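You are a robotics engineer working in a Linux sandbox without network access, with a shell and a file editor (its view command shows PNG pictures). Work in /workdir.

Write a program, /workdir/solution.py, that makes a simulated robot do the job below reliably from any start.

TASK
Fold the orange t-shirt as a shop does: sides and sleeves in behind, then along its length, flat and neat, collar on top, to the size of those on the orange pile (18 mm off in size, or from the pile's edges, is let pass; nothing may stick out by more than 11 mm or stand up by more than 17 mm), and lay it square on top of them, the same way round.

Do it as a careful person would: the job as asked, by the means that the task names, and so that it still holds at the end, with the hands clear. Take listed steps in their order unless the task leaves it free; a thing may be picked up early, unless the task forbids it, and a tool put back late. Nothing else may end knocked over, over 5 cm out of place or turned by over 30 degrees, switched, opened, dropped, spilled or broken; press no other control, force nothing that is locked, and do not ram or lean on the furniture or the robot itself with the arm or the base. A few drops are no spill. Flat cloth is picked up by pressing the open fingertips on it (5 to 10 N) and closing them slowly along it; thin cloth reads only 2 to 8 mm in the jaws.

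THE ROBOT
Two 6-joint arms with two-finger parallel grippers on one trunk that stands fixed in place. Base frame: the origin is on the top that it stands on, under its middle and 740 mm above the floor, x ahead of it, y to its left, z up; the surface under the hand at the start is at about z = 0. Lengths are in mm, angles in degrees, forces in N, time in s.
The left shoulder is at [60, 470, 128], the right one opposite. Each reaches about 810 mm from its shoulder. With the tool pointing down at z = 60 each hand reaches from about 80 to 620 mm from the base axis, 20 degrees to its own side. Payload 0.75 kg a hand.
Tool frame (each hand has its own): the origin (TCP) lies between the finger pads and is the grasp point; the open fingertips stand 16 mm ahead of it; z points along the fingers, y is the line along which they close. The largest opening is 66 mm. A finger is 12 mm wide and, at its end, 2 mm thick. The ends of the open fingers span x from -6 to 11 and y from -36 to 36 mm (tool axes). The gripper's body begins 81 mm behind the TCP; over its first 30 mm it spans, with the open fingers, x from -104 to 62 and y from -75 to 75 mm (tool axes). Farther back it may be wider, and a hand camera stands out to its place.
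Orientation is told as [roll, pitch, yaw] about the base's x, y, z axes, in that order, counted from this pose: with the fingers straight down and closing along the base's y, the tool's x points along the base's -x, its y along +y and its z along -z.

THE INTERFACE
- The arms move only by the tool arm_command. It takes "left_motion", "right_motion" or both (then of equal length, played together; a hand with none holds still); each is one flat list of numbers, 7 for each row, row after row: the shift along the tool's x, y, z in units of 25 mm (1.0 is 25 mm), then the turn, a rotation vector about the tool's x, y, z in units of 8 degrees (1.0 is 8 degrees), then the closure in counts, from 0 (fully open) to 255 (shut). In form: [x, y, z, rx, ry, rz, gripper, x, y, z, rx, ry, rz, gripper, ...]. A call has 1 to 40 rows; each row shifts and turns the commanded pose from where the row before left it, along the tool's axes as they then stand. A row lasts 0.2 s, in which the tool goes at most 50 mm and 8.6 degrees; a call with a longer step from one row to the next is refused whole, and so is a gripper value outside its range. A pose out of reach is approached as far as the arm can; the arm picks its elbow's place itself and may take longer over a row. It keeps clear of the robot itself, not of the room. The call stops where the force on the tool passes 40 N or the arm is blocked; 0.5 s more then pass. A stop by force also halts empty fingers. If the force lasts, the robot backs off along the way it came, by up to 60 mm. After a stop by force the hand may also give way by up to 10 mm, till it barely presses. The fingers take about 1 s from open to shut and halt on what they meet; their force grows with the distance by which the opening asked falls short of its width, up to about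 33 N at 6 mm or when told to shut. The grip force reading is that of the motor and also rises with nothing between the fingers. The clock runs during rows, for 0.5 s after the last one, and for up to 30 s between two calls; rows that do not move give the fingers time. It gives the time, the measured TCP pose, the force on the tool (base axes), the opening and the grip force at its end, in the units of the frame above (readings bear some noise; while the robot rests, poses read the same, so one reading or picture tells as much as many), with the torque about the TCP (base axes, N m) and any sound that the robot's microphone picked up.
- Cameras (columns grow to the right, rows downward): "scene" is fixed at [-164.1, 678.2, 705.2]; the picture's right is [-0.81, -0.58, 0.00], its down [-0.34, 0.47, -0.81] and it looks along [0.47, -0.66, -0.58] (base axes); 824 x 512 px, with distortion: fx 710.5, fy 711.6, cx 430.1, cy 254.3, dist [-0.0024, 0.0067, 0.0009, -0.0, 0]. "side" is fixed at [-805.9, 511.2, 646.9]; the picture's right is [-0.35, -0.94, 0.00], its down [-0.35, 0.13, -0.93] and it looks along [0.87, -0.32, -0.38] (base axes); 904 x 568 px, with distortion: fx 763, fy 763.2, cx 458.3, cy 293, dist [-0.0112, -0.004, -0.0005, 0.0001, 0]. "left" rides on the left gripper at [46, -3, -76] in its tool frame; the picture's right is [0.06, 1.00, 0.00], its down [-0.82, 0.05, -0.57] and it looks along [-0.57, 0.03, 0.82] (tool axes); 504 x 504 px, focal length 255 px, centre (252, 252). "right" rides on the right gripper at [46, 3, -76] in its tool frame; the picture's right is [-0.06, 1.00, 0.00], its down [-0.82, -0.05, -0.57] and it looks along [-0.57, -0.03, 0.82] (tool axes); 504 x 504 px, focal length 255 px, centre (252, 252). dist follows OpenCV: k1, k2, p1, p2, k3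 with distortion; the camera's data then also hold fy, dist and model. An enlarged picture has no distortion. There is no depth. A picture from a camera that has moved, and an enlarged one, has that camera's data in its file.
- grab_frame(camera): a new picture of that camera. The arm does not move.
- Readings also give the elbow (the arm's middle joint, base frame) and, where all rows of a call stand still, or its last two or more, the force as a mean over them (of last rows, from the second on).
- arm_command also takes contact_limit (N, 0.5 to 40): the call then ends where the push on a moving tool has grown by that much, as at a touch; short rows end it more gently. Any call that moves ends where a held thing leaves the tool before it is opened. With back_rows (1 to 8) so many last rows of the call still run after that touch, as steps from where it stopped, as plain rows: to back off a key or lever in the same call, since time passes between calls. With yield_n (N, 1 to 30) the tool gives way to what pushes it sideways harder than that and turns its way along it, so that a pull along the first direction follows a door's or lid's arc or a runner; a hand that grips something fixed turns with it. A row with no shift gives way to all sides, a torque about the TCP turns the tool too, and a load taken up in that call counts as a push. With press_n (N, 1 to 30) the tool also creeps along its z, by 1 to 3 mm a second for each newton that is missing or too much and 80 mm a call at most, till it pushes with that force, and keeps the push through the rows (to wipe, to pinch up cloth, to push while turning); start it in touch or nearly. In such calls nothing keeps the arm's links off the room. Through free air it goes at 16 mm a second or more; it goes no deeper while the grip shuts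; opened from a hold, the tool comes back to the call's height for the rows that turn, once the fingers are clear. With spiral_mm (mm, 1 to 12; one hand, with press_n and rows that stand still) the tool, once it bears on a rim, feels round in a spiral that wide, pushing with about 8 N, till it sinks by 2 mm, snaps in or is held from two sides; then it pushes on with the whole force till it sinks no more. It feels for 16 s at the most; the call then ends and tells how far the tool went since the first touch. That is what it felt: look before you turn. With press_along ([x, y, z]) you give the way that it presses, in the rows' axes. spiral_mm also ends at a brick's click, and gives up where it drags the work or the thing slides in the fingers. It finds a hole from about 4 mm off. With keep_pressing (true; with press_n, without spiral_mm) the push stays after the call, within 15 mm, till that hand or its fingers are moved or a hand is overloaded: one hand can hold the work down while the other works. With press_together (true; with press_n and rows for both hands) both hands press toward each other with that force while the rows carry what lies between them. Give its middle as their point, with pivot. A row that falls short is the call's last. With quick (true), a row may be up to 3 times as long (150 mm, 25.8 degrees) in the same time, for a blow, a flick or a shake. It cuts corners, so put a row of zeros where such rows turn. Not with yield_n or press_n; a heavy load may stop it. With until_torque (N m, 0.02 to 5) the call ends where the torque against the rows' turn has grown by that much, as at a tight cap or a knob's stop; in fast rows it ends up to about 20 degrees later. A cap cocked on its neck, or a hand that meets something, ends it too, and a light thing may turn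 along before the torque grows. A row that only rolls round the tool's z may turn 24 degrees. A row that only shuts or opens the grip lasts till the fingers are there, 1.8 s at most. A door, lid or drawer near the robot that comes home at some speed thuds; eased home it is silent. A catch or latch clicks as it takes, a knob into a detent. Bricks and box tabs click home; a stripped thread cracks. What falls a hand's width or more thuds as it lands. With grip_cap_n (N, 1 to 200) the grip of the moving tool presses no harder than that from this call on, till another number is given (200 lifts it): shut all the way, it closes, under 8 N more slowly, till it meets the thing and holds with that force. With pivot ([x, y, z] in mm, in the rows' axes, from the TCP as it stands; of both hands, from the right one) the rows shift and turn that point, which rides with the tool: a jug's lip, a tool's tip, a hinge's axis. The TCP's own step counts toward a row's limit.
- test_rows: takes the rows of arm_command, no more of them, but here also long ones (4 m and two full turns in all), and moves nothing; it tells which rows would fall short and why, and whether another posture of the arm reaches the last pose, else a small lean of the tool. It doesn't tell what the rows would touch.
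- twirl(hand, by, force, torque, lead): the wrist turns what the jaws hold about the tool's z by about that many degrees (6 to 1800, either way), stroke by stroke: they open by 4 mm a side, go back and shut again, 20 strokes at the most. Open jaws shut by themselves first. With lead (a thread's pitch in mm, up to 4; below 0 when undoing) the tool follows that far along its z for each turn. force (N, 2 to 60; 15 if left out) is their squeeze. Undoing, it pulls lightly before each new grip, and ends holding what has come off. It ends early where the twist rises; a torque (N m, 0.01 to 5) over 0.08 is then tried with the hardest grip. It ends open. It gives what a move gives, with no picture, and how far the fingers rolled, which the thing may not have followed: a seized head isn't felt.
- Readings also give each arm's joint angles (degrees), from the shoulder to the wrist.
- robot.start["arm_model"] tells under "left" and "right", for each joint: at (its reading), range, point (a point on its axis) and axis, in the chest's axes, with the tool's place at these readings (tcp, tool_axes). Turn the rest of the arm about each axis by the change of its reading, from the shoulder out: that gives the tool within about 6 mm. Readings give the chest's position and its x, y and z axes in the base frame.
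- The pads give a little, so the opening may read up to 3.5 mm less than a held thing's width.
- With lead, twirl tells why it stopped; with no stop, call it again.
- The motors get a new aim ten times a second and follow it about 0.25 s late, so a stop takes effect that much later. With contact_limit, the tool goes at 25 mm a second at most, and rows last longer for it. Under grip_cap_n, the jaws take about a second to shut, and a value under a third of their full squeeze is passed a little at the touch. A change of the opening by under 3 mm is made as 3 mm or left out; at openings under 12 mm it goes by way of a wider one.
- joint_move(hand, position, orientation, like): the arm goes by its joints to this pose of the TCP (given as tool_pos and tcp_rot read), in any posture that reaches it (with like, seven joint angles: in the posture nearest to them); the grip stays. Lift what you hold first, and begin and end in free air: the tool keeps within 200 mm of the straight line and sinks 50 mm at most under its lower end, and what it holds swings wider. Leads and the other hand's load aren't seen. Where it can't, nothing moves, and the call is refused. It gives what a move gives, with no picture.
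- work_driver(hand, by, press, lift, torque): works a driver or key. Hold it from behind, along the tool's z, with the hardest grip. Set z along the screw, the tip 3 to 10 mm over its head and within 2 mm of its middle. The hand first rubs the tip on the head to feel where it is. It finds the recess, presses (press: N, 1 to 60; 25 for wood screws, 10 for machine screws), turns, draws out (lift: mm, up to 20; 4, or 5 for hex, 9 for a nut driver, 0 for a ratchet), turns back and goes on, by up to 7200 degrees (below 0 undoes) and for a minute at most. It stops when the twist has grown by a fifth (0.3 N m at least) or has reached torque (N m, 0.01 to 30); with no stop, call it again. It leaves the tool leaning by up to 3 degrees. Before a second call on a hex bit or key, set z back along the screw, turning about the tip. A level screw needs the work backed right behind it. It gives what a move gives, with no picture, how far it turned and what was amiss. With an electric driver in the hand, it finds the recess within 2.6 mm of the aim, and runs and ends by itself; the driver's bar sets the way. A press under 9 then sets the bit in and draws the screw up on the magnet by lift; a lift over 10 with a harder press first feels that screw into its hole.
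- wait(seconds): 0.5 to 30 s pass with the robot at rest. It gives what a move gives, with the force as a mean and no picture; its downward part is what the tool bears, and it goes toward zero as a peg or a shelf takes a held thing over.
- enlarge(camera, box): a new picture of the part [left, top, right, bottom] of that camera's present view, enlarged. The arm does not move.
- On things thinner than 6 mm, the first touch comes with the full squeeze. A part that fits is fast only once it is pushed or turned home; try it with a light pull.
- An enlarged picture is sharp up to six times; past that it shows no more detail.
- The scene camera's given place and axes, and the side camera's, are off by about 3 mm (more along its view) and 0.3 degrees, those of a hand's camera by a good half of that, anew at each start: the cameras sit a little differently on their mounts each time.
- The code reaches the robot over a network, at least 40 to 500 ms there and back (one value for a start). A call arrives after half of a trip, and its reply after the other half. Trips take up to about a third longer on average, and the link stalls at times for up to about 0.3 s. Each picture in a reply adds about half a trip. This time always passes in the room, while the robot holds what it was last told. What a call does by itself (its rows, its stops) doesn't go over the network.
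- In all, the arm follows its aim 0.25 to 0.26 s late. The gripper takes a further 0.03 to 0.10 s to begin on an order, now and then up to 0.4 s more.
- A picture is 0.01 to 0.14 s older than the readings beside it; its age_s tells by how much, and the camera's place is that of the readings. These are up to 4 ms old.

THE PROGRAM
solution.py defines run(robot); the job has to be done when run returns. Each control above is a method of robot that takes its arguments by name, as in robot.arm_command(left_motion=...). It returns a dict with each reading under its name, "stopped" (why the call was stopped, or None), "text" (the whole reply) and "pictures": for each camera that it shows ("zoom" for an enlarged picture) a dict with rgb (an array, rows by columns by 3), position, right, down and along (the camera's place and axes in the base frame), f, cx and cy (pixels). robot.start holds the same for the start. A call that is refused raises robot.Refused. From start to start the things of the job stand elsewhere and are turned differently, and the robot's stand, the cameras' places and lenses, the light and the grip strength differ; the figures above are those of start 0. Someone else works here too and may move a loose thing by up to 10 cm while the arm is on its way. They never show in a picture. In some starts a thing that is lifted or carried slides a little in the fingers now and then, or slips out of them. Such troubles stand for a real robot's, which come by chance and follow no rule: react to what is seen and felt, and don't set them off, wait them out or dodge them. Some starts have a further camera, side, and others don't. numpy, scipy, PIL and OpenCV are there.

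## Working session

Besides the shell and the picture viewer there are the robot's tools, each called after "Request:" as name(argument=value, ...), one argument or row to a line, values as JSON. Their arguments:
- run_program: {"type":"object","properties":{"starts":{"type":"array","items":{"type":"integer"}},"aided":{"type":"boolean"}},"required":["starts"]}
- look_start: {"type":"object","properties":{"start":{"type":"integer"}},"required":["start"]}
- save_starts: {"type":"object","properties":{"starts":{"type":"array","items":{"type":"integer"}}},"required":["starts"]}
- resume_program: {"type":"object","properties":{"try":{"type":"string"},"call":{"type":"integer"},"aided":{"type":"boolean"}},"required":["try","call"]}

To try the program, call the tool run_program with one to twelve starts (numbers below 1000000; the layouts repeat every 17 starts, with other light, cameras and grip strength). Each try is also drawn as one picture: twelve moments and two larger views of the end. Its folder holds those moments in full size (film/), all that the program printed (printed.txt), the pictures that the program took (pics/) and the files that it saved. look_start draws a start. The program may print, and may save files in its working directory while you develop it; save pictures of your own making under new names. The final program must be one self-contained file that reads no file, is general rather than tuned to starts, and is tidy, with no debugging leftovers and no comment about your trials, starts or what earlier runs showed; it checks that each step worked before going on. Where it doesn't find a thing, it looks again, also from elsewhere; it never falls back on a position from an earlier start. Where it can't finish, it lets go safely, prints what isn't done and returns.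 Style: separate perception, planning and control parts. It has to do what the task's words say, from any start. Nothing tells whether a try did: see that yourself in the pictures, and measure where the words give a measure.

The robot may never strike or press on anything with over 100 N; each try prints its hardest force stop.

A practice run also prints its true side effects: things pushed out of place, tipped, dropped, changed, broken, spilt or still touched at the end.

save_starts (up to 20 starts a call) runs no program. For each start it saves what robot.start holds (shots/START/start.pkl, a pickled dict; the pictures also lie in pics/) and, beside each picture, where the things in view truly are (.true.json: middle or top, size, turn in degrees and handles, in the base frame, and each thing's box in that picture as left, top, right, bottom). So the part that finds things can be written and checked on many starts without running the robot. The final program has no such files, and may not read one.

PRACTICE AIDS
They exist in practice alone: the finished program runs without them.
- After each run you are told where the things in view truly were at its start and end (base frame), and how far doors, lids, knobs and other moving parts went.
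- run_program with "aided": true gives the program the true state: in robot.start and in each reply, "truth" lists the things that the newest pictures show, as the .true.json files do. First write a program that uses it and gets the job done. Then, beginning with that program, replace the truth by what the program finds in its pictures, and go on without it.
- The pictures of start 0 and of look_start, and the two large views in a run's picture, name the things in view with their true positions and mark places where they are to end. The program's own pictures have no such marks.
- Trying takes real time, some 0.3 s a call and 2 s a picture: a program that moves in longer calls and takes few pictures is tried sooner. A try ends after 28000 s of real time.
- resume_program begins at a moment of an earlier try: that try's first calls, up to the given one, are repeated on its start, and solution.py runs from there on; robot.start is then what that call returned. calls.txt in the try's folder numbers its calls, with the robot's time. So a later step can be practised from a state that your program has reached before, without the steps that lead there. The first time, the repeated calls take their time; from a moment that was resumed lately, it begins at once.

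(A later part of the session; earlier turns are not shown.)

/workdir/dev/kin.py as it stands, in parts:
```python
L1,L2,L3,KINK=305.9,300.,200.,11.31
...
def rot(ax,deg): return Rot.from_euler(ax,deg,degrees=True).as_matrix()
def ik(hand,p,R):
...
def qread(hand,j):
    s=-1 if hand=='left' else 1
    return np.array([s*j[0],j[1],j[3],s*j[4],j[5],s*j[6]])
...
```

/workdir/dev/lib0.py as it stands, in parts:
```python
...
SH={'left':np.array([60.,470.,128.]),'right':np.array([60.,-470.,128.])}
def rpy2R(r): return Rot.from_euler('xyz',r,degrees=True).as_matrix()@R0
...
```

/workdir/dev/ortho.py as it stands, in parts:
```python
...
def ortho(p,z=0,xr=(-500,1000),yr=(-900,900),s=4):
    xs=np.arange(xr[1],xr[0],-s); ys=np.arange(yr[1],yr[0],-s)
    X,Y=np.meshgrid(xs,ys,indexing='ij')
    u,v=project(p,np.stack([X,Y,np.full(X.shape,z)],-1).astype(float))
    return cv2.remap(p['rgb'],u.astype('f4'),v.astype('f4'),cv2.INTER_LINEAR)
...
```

View /tmp/a.png

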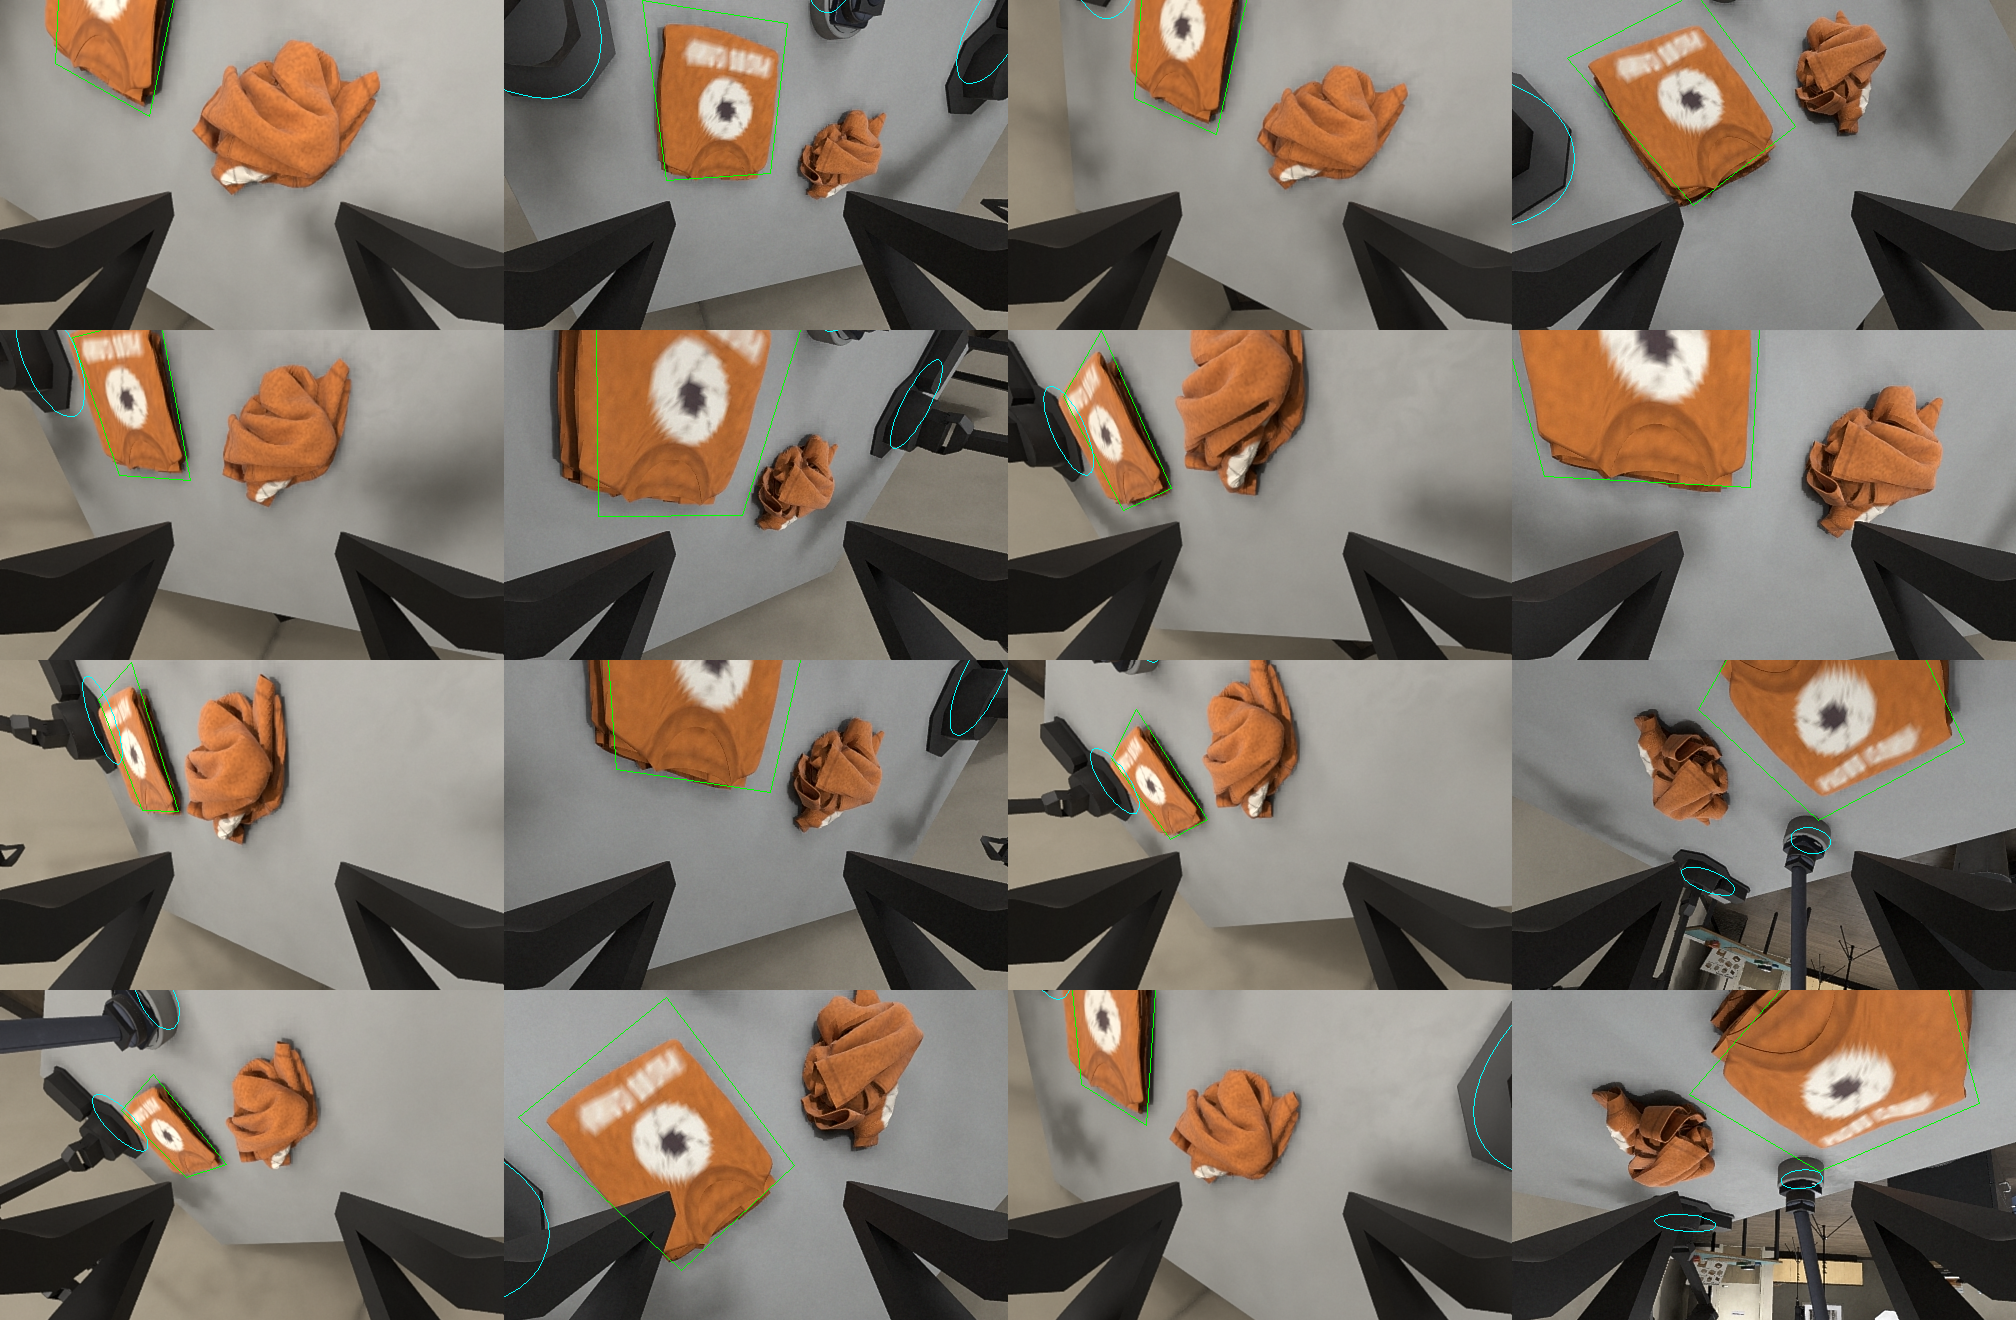

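```bash
cd /workdir; cat > dev/ba.py <<'E'
import sys; sys.path.insert(0,'dev')
from ortho import *
exec(open('dev/lib0.py').read()); exec(open('dev/kin.py').read())
from scipy.optimize import least_squares
from scipy.sparse import lil_matrix
def orange(rgb):
    f=cv2.GaussianBlur(rgb,(0,0),0.8).astype('f4'); return (f[...,0]>1.45*f[...,1])&(f[...,0]>2.1*f[...,2])&(f[...,0]>45)
def load(run):
    L=pickle.load(open(f'runs/{run}/log.pkl','rb')); V=[]
    st=L[0][2]; last=st
    for c,p in st['pictures'].items(): V.append((c,p,st))
    for n,k,o in L[1:]:
        if n=='grab_frame': V.append((k['camera'],o['pictures'][k['camera']],last))
        else: last=o
    return V,st['truth']
def feats(p,xr,yr,s=1.0,z=35):
    o=ortho(p,z,xr,yr,s); m=orange(o).astype('u1'); m=cv2.morphologyEx(m,cv2.MORPH_CLOSE,np.ones((61,61),'u1')); m=cv2.dilate(m,np.ones((7,7),'u1'))
    g=o[...,0]//2+o[...,1]//2
    dark=cv2.dilate((cv2.morphologyEx((o.max(-1)<50).astype('u1'),cv2.MORPH_OPEN,np.ones((15,15),'u1'))),np.ones((21,21),'u1'))
    m[dark>0]=0
    S=cv2.SIFT_create(contrastThreshold=0.008,edgeThreshold=8)
    kp=S.detect(g,m); seen=set(); K=[]
    for k in kp:
        if k.size<3 or k.pt in seen: continue
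        seen.add(k.pt); k.angle=0; K.append(k)
    if len(K)<3: return None
    K,D=S.compute(g,K); xy=np.array([[xr[1]-k.pt[1]*s,yr[1]-k.pt[0]*s,z] for k in K])
    D=np.sqrt(D/D.sum(1,keepdims=True))
    d=xy-p['position']; return xy,D,d/np.linalg.norm(d,axis=1,keepdims=True)
def solve(run):
    V,T=load(run); F=[feats(p,(-80,520),(-450,480)) for c,p,o in V]
    M=[]
    for i in range(len(V)):
        for j in range(i):
            if F[i] is None or F[j] is None: continue
            C=F[i][1]@F[j][1].T; C[np.linalg.norm(F[i][0][:,None]-F[j][0][None],axis=-1)>110]=0
            a=C.argmax(1); b=C.argmax(0); s=np.sort(C,1); d1=np.sqrt(2-2*s[:,-1].clip(max=1)); d2=np.sqrt(2-2*s[:,-2])
            g=np.nonzero((b[a]==np.arange(len(a)))&(d1<0.75*d2)&(d1<0.5))[0]
            if len(g)>=6: M+=[(i,j,k,a[k]) for k in g]
    M=np.array(M); I,J=M[:,0],M[:,1]
    di=np.array([F[i][2][k] for i,j,k,l in M]); dj=np.array([F[j][2][l] for i,j,k,l in M])
    P=np.array([p['position'] for c,p,o in V]); fixed=np.array([c in('scene','side') for c,p,o in V])
    sig=np.where(fixed[:,None],[[3,3,3,.2,.2,.2]],[[8,8,8,4,4,4]])
    pile=np.array(T[1]['centre']); Rp=rot('z',T[1]['yaw'])
    mid=np.array([F[i][0][k] for i,j,k,l in M]); onp=(np.abs((mid-pile)@Rp)[:,:2]<[75,90]).all(1)
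    def res(x,w):
        x=x.reshape(-1,6); R=Rot.from_rotvec(np.radians(x[:,3:])).as_matrix(); C=P+x[:,:3]
        a=np.einsum('nij,nj->ni',R[I],di); b=np.einsum('nij,nj->ni',R[J],dj)
        ta=lambda z:C[I]+a*((z-C[I][:,2])/a[:,2])[:,None]; tb=lambda z:C[J]+b*((z-C[J][:,2])/b[:,2])[:,None]
        e=(ta(38)-tb(38))[:,:2]; g=(ta(39)-tb(39))[:,:2]-e
        sz=np.where(onp,3,25.); dz=-(e*g).sum(1)/((g*g).sum(1)+1/sz**2)
        r=np.column_stack([e+g*dz[:,None],dz/sz])
        return r if w is None else np.r_[(r*w[:,None]*0.5).ravel(),(x/sig).ravel()]
    S=lil_matrix((3*len(M)+6*len(V),6*len(V)),dtype=int)
    for n,(i,j) in enumerate(zip(I,J)): S[3*n:3*n+3,6*i:6*i+6]=1; S[3*n:3*n+3,6*j:6*j+6]=1
    for n in range(6*len(V)): S[3*len(M)+n,n]=1
    from scipy.optimize._numdiff import approx_derivative, group_columns
    S=S.tocsc(); G=group_columns(S)
    x=np.zeros(6*len(V))
    for sc in (30,15,8,4,2,1.5,1.5,1.5,1.5):
        e=np.linalg.norm(res(x,None),axis=1); w=1/(1+(e/sc)**2)
        Jm=approx_derivative(lambda y:res(y,w),x,sparsity=(S,G)); H=(Jm.T@Jm).toarray(); x=x-np.linalg.solve(H,Jm.T@res(x,w))
    e=np.linalg.norm(res(x,None),axis=1); cov=np.sqrt(np.diag(np.linalg.inv(H))).reshape(-1,6)
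    print(run,len(M),'median err',np.median(e),(e<3).mean())
    x=x.reshape(-1,6); out=[]
    for n,(c,p,o) in enumerate(V): out.append(dict(cam=c,x=x[n],sd=cov[n],n=int(((I==n)|(J==n))[e<3].sum()),pos=p['position'],o={k:v for k,v in o.items() if k!='pictures'}))
    return out
if __name__=='__main__':
    A={r:solve(r) for r in sys.argv[1:]}; pickle.dump(A,open('/tmp/ba.pkl','wb'))
E
time python3 dev/ba.py 004_start13 004_start5 004_start2 004_start8
cat > /tmp/t.py <<'E'
exec(open('dev/lib0.py').read()); exec(open('dev/kin.py').read())
np.set_printoptions(precision=1,suppress=True,linewidth=200)
A=pickle.load(open('/tmp/ba.pkl','rb'))
for r in list(A)[:1]:
  for h in ('scene','side','left','right'):
    for v in A[r]:
        if v['cam']!=h or v['n']<20: continue
        if h not in SH: print(h,v['x'],v['n']); continue
        p,R=np.array(v['o'][h+'_tool_pos']),rpy2R(v['o'][h+'_tcp_rot']); q=qread(h,v['o'][h+'_joint angles'])
        dR=Rot.from_rotvec(np.radians(v['x'][3:])).as_matrix(); p2=v['pos']+v['x'][:3]+dR@(p-v['pos'])
        q2=ik(h,p2,dR@R)
        print(h[0],v['n'],'q',q.round(0),'dp',p2-p,'rt',R.T@v['x'][3:],'dq',None if q2 is None else q2-ik(h,p,R))
E
python3 /tmp/t.py
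```

```text
004_start13 24658 median err 1.0012406767920976 0.9270013788628437
004_start5 24010 median err 0.8824426416653077 0.9419825072886298
004_start2 18632 median err 1.0114058406695818 0.9068806354658652
004_start8 18819 median err 0.9797843489263149 0.9178489824113928
scene [-6.2  1.7  0.8 -0.7 -0.6 -0.3] 1143
side [ 2.7  0.8 -0.8 -0.3 -0.3  0.1] 415
l 782 q [-35. -17.  82.   0. 116. -35.] dp [  1.6  -3.9 -14.5] rt [ 0.1 -2.5 -1. ] dq [-1.7 -1.8  4.7  1.5 -4.9 -2.1]
l 1511 q [-38.  -9.  88. -25.  89. -55.] dp [  3.   -5.6 -11.4] rt [ 0.4 -2.2  0.6] dq [-1.4 -0.3  2.3  1.9 -4.   0.1]
l 1775 q [-41.  10.  40. -27. 115. -66.] dp [ 1.  -5.8 -9.8] rt [ 0.1 -2.3 -0.1] dq [-1.6 -2.2  5.3  3.4 -4.5  1. ]
l 2175 q [-39. -10.  68. -22. 106. -37.] dp [ -0.6  -3.4 -12.5] rt [-0.5 -2.5  0. ] dq [-2.  -2.4  5.1  2.9 -4.9 -0.1]
l 1342 q [-16.   9.  72. -34. 103.   7.] dp [  1.9  -5.4 -11.8] rt [-0.8 -1.2  0.7] dq [-0.8 -0.6  2.8  0.9 -3.6  1.4]
l 534 q [ -4.  -2. 105. -45.  90.   0.] dp [  2.5  -7.7 -15.6] rt [ 0.1 -0.4  1.2] dq [-1.2  1.1  1.8 -0.4 -3.2  2.4]
l 1542 q [-55. -16.  74.  -9. 101. -71.] dp [ -0.7  -4.7 -13.4] rt [ 0.8 -3.1 -0.1] dq [-3.1 -1.9  4.9  4.  -4.9 -2. ]
l 2106 q [-23.  -4.  57. -34. 117. -30.] dp [ -0.6  -3.  -13. ] rt [-0.5 -2.  -0.1] dq [-1.2 -3.   6.2  2.7 -4.8  1.6]
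l 969 q [ 26. -21. 119. -50. 110.  -4.] dp [  0.4  -6.3 -21.6] rt [0.6 0.5 0.6] dq [-1.1  0.6  4.1  0.1 -3.4  3.4]
l 1511 q [  1. -37.  97. -46. 111.  24.] dp [ -2.7  -0.5 -21.8] rt [-0.8 -1.4  0.1] dq [ 0.3 -3.4  6.6  0.8 -3.6  2.8]
l 2123 q [-76. -26. 100.   6.  78. 120.] dp [  4.7  -4.6 -13.4] rt [0.1 3.1 0.5] dq [-1.6 -0.5  3.7  3.8 -4.3 -2.3]
l 1048 q [ 11. -16. 112. -44. 100.  29.] dp [  0.4  -5.6 -19. ] rt [ 0.3 -0.5  0.8] dq [-0.9  0.2  3.7 -0.3 -3.6  2.8]
l 1464 q [  2.  -6.  73. -40. 116.  23.] dp [ -1.5  -1.5 -16.7] rt [-0.6 -1.2  0.2] dq [-0.  -2.4  6.1  1.1 -4.2  2.8]
l 1292 q [ 14. -40.  98. -45. 119.  31.] dp [ -3.1  -0.6 -23.2] rt [-0.4 -1.6 -0.2] dq [ 1.7 -3.6  7.   0.4 -2.9  3.4]
l 1495 q [-23. -41. 107. -28.  98. -43.] dp [  0.7  -3.  -20. ] rt [ 0.6 -2.2  0.3] dq [-2.7 -2.5  5.3  2.  -5.7 -0.5]
r 1968 q [ 46. -28.  69.  14. 120.  51.] dp [ 0.2  6.2 -0.7] rt [ 1.8  1.1 -4.4] dq [ 2.9  2.  -1.7 -1.4  1.4 -2.5]
r 1919 q [ -2.   0.  77.  40. 116.  48.] dp [ 2.   6.1 12.7] rt [ 0.3  0.2 -4.1] dq [ 1.1  1.3 -4.   1.   1.8 -1.2]
r 1306 q [ -5. -45. 126.  44.  98. -17.] dp [ 5.8  9.  10.8] rt [-0.1 -0.2 -4.4] dq [ 4.   1.3 -2.6 -0.  -2.  -0.6]
r 1509 q [42.  2. 76. 18. 96. 39.] dp [ 3.  -1.6  2.4] rt [ 0.9  1.2 -2.9] dq [-0.4  1.4 -2.4  0.   2.5 -3. ]
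r 784 q [60. -5. 95. 12. 80. 60.] dp [ 5.8 -4.8 -1.7] rt [ 1.8  1.1 -2.2] dq [-1.3  1.2 -1.2  0.2  2.4 -3.5]
r 1625 q [ 30.  19.  55.  33. 117.  75.] dp [ 2.6 -3.7  5.5] rt [ 1.2  0.5 -3.4] dq [-0.5  1.7 -3.6  0.7  3.1 -2.6]
r 1937 q [-19. -17.  94.  44. 121.  36.] dp [ 3.8  9.7 12.8] rt [-0.1  0.  -4.6] dq [ 2.3  0.7 -3.2  1.4  0.2 -0.8]
r 1935 q [ 43. -16.  75.  16. 106.  46.] dp [0.8 3.7 0.2] rt [ 1.4  1.2 -3.7] dq [ 0.8  1.9 -2.2 -0.4  2.  -3. ]
r 1764 q [ 54. -31.  95.  11.  89. -94.] dp [ 0.1  4.6 -1.4] rt [-1.9 -0.3 -3.4] dq [ 0.7  1.8 -1.5 -0.2  1.5 -2.8]
r 1885 q [  7. -27. 102.  32. 101.  38.] dp [3.7 7.9 8.5] rt [ 0.3  0.5 -3.8] dq [ 2.   1.6 -2.9 -0.1  0.6 -1.5]
r 1452 q [  8. -23. 100.  33.  97.   2.] dp [3.  7.8 8.9] rt [-0.1  0.3 -3.8] dq [ 1.8  1.4 -2.9 -0.   0.6 -1.5]
r 1333 q [  10.  -23.   99.   38.  104. -113.] dp [1.6 8.4 9. ] rt [-0.4 -0.3 -3.8] dq [ 2.   1.3 -2.8  0.3  0.5 -1.3]
r 2001 q [ 30. -17.  98.  29.  91.  72.] dp [4.2 2.2 4.7] rt [ 1.2  0.6 -3. ] dq [-0.1  1.9 -2.7  0.2  2.1 -2.8]
r 1071 q [  14.    5.   93.   38.  101. -118.] dp [ 5.7  2.4 11.9] rt [ 0.1 -0.9 -3.1] dq [-0.2  1.1 -3.3  1.1  2.2 -1.7]
real	1m39.035s
user	1m43.010s
sys	0m6.128s
```

```bash
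cd /workdir; sed -i 's/sz=np.where(onp,3,25.)/sz=np.where(onp,60,60.)/; s/\[\[3,3,3,.2,.2,.2\]\]/[[1,1,1,.05,.05,.05]]/; s/r\*w\[:,None\]\*0.5/r*w[:,None]*0.3/' dev/ba.py; (python3 dev/ba.py 004_start13 004_start5 004_start2 004_start8)
cat > dev/fit1.py <<'E'
exec(open('dev/lib0.py').read()); exec(open('dev/kin.py').read())
from scipy.optimize import least_squares
np.set_printoptions(precision=1,suppress=True,linewidth=200)
A=pickle.load(open('/tmp/ba.pkl','rb'))
def joints(h,q):
    A=rot('z',q[0]); e=SH[h]+A@rot('y',q[1]+KINK)@[0,0,L1]; F=A@rot('y',q[1]+q[2]); w=e+F@[0,0,L2]
    G=F@rot('z',q[3]); R=G@rot('y',q[4])@rot('z',q[5]); p=w+L3*R[:,2]
    return [SH[h],SH[h],e,w,w,w],[np.array([0,0,1.]),A[:,1],A[:,1],F[:,2],G[:,1],R[:,2]],e,w,p,R
def grav(h,q):
    P,X,e,w,p,R=joints(h,q); ms=[(0.8,(SH[h]+e)/2,2),(0.9,(e+w)/2,4),(0.9,w+R[:,2]*80-R[:,0]*10,6)]
    return np.array([sum(np.cross((c-P[j])/1000,[0,0,-9.8*m])@X[j] for m,c,n in ms if j<n) for j in range(6)])
D={}
for r in A:
    D[r]=[]
    for v in A[r]:
        h=v['cam']
        if h not in SH: print(r,h,v['x'].round(2),v['n']); continue
        if v['n']<150: continue
        p,R=np.array(v['o'][h+'_tool_pos']),rpy2R(v['o'][h+'_tcp_rot']); q=ik(h,p,R)
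        dR=Rot.from_rotvec(np.radians(v['x'][3:])).as_matrix(); p2=v['pos']+v['x'][:3]+dR@(p-v['pos'])
        P,X,*_=joints(h,q); J=np.array([np.r_[np.cross(X[j],p-P[j])*np.pi/180,X[j]] for j in range(6)]).T
        D[r].append(dict(h=h,q=q,p=p,R=R,y=np.r_[p2-p,v['x'][3:]],J=J,g=grav(h,q)))
def sk(v): return np.array([[0,-v[2],v[1]],[v[2],0,-v[0]],[-v[1],v[0],0]])
def fit(name,cols,gauge=True,show=False):
    for r,d in D.items():
        rows=[]
        for v in d:
            c=cols(v); z=0*c; G=np.zeros((6,7)); G[:3,:3]=np.eye(3); G[:3,3:6]=-sk(v['p']-[200,0,40])*np.pi/180; G[3:,3:6]=np.eye(3); G[:3,6]=(v['p']-[200,0,40])/100
            rows.append(np.hstack([c,z,G*gauge] if v['h']=='left' else [z,c,G*gauge]))
        W=np.array([1,1,1,4,4,4.]); M=np.vstack([x*W[:,None] for x in rows]); y=np.concatenate([v['y']*W for v in d])
        x=np.linalg.solve(M.T@M+0.05*np.eye(M.shape[1]),M.T@y); e=(y-M@x).reshape(-1,6)/W
        n=(len(x)-7)//2
        print(name,r,'rms',np.sqrt((e**2).mean(0)).round(2).tolist())
        if show: print('   L',x[:n],'\n   R',x[n:2*n],'\n   G',x[2*n:])
if __name__=='__main__':
    fit('none',lambda v:v['J']*0)
    fit('offs',lambda v:v['J'],show=True)
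    fit('offs+grav',lambda v:np.hstack([v['J'],(v['J']*v['g'])[:,1:5]]),show=True)
    I3=np.vstack([np.eye(3),np.zeros((3,3))])
    fit('offs+grav+t',lambda v:np.hstack([v['J'],(v['J']*v['g'])[:,1:5],I3]),show=True)
E
python3 dev/fit1.py
```

```text
004_start13 24658 median err 0.5831447528433387 0.9375861789277313
004_start5 24010 median err 0.5105813112740529 0.9479800083298625
004_start2 18632 median err 0.6725942515591745 0.916058394160584
004_start8 18819 median err 0.6027149617122809 0.9276794728731601
004_start13 scene [ 0.2  0.6 -0.1 -0.  -0.  -0.1] 1160
004_start13 side [-0.2  0.5 -1.2  0.   0.   0. ] 519
004_start5 scene [-1.3 -0.7 -1.  -0.   0.1 -0. ] 199
004_start5 side [ 1.2 -0.2  1.   0.1 -0.  -0.1] 347
004_start2 scene [-0.5 -0.7 -0.6 -0.   0.  -0. ] 305
004_start2 side [ 0.  -0.2 -0.6  0.  -0.   0. ] 718
004_start8 scene [ 0.1  0.5 -0.9 -0.  -0.  -0. ] 744
004_start8 side [-0.   0.1 -0.1  0.  -0.  -0. ] 9
none 004_start13 rms [3.67, 2.25, 4.34, 1.58, 0.94, 1.85]
none 004_start5 rms [2.0, 1.09, 2.39, 2.31, 1.02, 1.41]
none 004_start2 rms [2.74, 2.43, 5.75, 2.58, 1.84, 1.72]
none 004_start8 rms [0.73, 1.02, 1.03, 0.63, 0.38, 1.28]
offs 004_start13 rms [0.57, 0.73, 0.53, 0.13, 0.11, 0.07]
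   L [-0.8  0.3 -0.1  1.6  0.3 -0.7] 
   R [-1.   0.1  0.   2.4  1.5 -3. ] 
   G [ 3.3 -1.8 -0.3 -0.2 -0.3  0.4 -0.3]
offs 004_start5 rms [0.71, 0.74, 0.82, 0.2, 0.17, 0.08]
   L [-0.7 -0.   0.3  1.9 -0.1 -2.3] 
   R [ 0.9  0.   0.4 -2.6 -0.   1.7] 
   G [ 3.5  1.7  0.8 -0.1 -0.5  0.   0.3]
offs 004_start2 rms [0.99, 0.53, 0.9, 0.17, 0.16, 0.1]
   L [ 0.9 -0.3  0.4 -3.4 -2.3  1.8] 
   R [-0.6 -0.8  0.9  0.1  0.2  3. ] 
   G [ 0.7  2.6  0.5 -0.1  0.1  0.6 -0.4]
offs 004_start8 rms [0.45, 0.39, 0.54, 0.12, 0.12, 0.06]
   L [ 0.3  0.   0.2 -0.5  0.7  1. ] 
   R [ 0.1  0.4 -0.1  0.5  0.6 -1.4] 
   G [ 1.3 -0.3 -0.   0.3 -0.2 -0.3  0.3]
offs+grav 004_start13 rms [0.53, 0.71, 0.48, 0.13, 0.1, 0.07]
   L [-0.8  0.2 -0.5  1.6  0.3 -0.7  0.   0.1 -0.   0.2] 
   R [-1.  -0.1  0.3  2.4  1.5 -3.   0.  -0.  -0.3 -0.3] 
   G [ 3.3 -2.1 -0.1 -0.2 -0.3  0.4 -0.3]
offs+grav 004_start5 rms [0.57, 0.72, 0.76, 0.12, 0.14, 0.07]
   L [-0.5 -0.1 -1.   1.6  0.  -2.2  0.   0.3  1.   0.5] 
   R [ 1.   0.1 -0.6 -2.6 -0.1  1.8 -0.   0.2  0.1  0.8] 
   G [ 3.6  1.3  1.1 -0.  -0.5 -0.   0.1]
offs+grav 004_start2 rms [0.82, 0.61, 0.82, 0.13, 0.16, 0.1]
   L [ 0.7 -0.2  1.5 -3.2 -2.4  1.8 -0.  -0.3 -0.9 -0.8] 
   R [-0.7 -0.9  1.6  0.2  0.3  3.1  0.  -0.2  0.3  0.3] 
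   G [ 0.6  3.4 -0.1 -0.   0.1  0.6 -0.3]
offs+grav 004_start8 rms [0.51, 0.37, 0.53, 0.11, 0.1, 0.05]
   L [ 0.3  0.1  0.8 -0.6  0.8  1.  -0.  -0.2  0.2  0. ] 
   R [ 0.1  0.4 -0.1  0.4  0.6 -1.3 -0.   0.  -0.3 -0.3] 
   G [ 1.3 -0.7 -0.2  0.2 -0.2 -0.3  0.4]
offs+grav+t 004_start13 rms [0.52, 0.69, 0.47, 0.12, 0.1, 0.07]
   L [-0.8  0.2 -0.4  1.7  0.3 -0.6  0.   0.1  0.   0.3  1.2 -1.4  0.7] 
   R [-1.  -0.1  0.1  2.4  1.6 -3.   0.  -0.  -0.4 -0.5  1.  -0.2 -1.2] 
   G [ 2.2 -1.6 -0.5 -0.3 -0.3  0.5 -0.1]
offs+grav+t 004_start5 rms [0.57, 0.72, 0.75, 0.12, 0.14, 0.07]
   L [-0.5 -0.1 -0.9  1.6  0.  -2.2  0.   0.3  1.   0.4  1.1 -0.2 -0. ] 
   R [ 0.9  0.1 -0.5 -2.6 -0.1  1.7 -0.   0.2  0.2  0.8  1.3  1.1  0.5] 
   G [ 2.3  0.9  0.5 -0.  -0.5 -0.   0.2]
offs+grav+t 004_start2 rms [0.71, 0.47, 0.78, 0.12, 0.16, 0.09]
   L [ 0.6 -0.1  1.4 -3.2 -2.5  1.7  0.  -0.3 -0.9 -0.7  0.1  3.8  0.7] 
   R [-0.5 -0.8  1.2  0.3  0.2  3.2  0.  -0.1  0.4  0.3  0.9 -1.3  0.5] 
   G [ 0.9  2.5  1.2 -0.  -0.   0.6 -0.8]
offs+grav+t 004_start8 rms [0.5, 0.37, 0.52, 0.11, 0.1, 0.05]
   L [ 0.3  0.1  0.9 -0.6  0.9  1.  -0.  -0.2  0.1 -0.   0.5 -0.5 -0.7] 
   R [ 0.1  0.4 -0.   0.3  0.6 -1.4 -0.   0.  -0.3 -0.2  0.3  0.2  0.4] 
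   G [ 0.8 -0.2 -0.3  0.3 -0.2 -0.3  0.4]
```

```bash
cd /workdir; cat > /tmp/t.py <<'E'
exec(open('dev/fit1.py').read().split('D={}')[0])
np.set_printoptions(precision=2,suppress=True,linewidth=200)
rows=[]
for r in ['004_start13','004_start5','004_start2','004_start8']:
    L=pickle.load(open(f'runs/{r}/log.pkl','rb')); last=L[0][2]; prev={h:None for h in SH}
    for i,(n,k,o) in enumerate(L):
        if n=='arm_command':
            o2=L[i+1][2]
            for h in SH:
                p,R=np.array(last[h+'_tool_pos']),rpy2R(last[h+'_tcp_rot']); qa=ik(h,p,R)
                for row in np.array(k[h+'_motion']).reshape(-1,7):
                    p=p+R@row[:3]*25; R=R@Rot.from_rotvec(np.radians(row[3:6]*8)).as_matrix()
                qb=ik(h,p,R); pm=np.array(o2[h+'_tool_pos']); qm=ik(h,pm,rpy2R(o2[h+'_tcp_rot']))
                if qb is None: continue
                if prev[h] is not None and np.abs(qm-qb).max()<2.2: rows.append((qm-qb,np.sign(qb-qa),prev[h],grav(h,qb)-grav(h,qa),pm-p,np.array(o2[h+'_tool_pos'])-o[h+'_tool_pos']))
                prev[h]=np.sign(qb-qa)
            last=o2
E_,S,Sp,G,dp,cre=[np.array(x) for x in zip(*rows)]
print(len(E_),'pos err mean',dp.mean(0),'sd',dp.std(0),'creep',cre.std(0))
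for j in range(6):
    M=np.column_stack([S[:,j],Sp[:,j],G[:,j],np.ones(len(S))]); x=np.linalg.lstsq(M,E_[:,j],rcond=None)[0]; print(j,x,(E_[:,j]-M@x).std().round(2),E_[:,j].std().round(2))
E
python3 /tmp/t.py; grep -h -A25 'arm_command' /dev/null; python3 - <<'E'
import pickle
L=pickle.load(open('/workdir/runs/003_start0/log.pkl','rb'))
print(L[3][2]['text'][:600])
L=pickle.load(open('/workdir/runs/004_start8/log.pkl','rb'))
t=0
for n,k,o in L:
    if n=='arm_command': print(len(k['left_motion'])//7, round(o['time_s']-t,1), o['text'].split('time_s')[0][:200].strip())
    t=o.get('time_s',t)
E
```

```text
100 pos err mean [ 0.02 -0.03 -0.48] sd [2.24 1.58 3.38] creep [0.32 0.26 0.41]
0 [0.18 0.09 0.   0.03] 0.52 0.55
1 [-0.33  0.34  0.08  0.08] 0.38 0.57
2 [-0.22  0.32 -0.04  0.06] 0.47 0.66
3 [-0.02  0.18 -1.44 -0.06] 0.45 0.56
4 [-0.07  0.15 -0.55  0.02] 0.29 0.36
5 [-0.06  0.08 -0.51  0.03] 0.53 0.55
time_s: 4.7
left_tool_pos: [330.3, 285.6, 397.5]
left_tcp_rot: [0.4, 0.0, -32.1]
left_wrist_force: [-7.2, 5.0, -9.1]
left_wrist_torque: [-0.04, -0.12, 0.04]
left_finger_gap: 66.0
left_gripper_force: 0.2
left_joint angles: [34.5, 4.6, 0.0, 49.7, -0.5, 125.7, 2.1]
left_elbow: [129.1, 423.0, 422.0]
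left hand out of reach, approached as far as the arm can: row 7 (row 7: joint 5 at its end (1 is at the shoulder); short by 5.0 mm and 1.0 degrees)
right_tool_pos: [299.9, -168.9, 371.3]
right_tcp_rot: [0.0, 0.7, 28.2]
right_wrist_force: [4.0, 4.1, 1.7]
right_wrist_torque: [0.03, 0.02, -0.01]
right_fin
19 4.4 
24 5.7 
26 5.9 
20 4.8 
6 2.2 
16 4.0 
20 4.8 
29 6.8 
12 3.2 
18 4.4 
40 8.7 
33 7.3 
16 3.9 
40 8.5 
```

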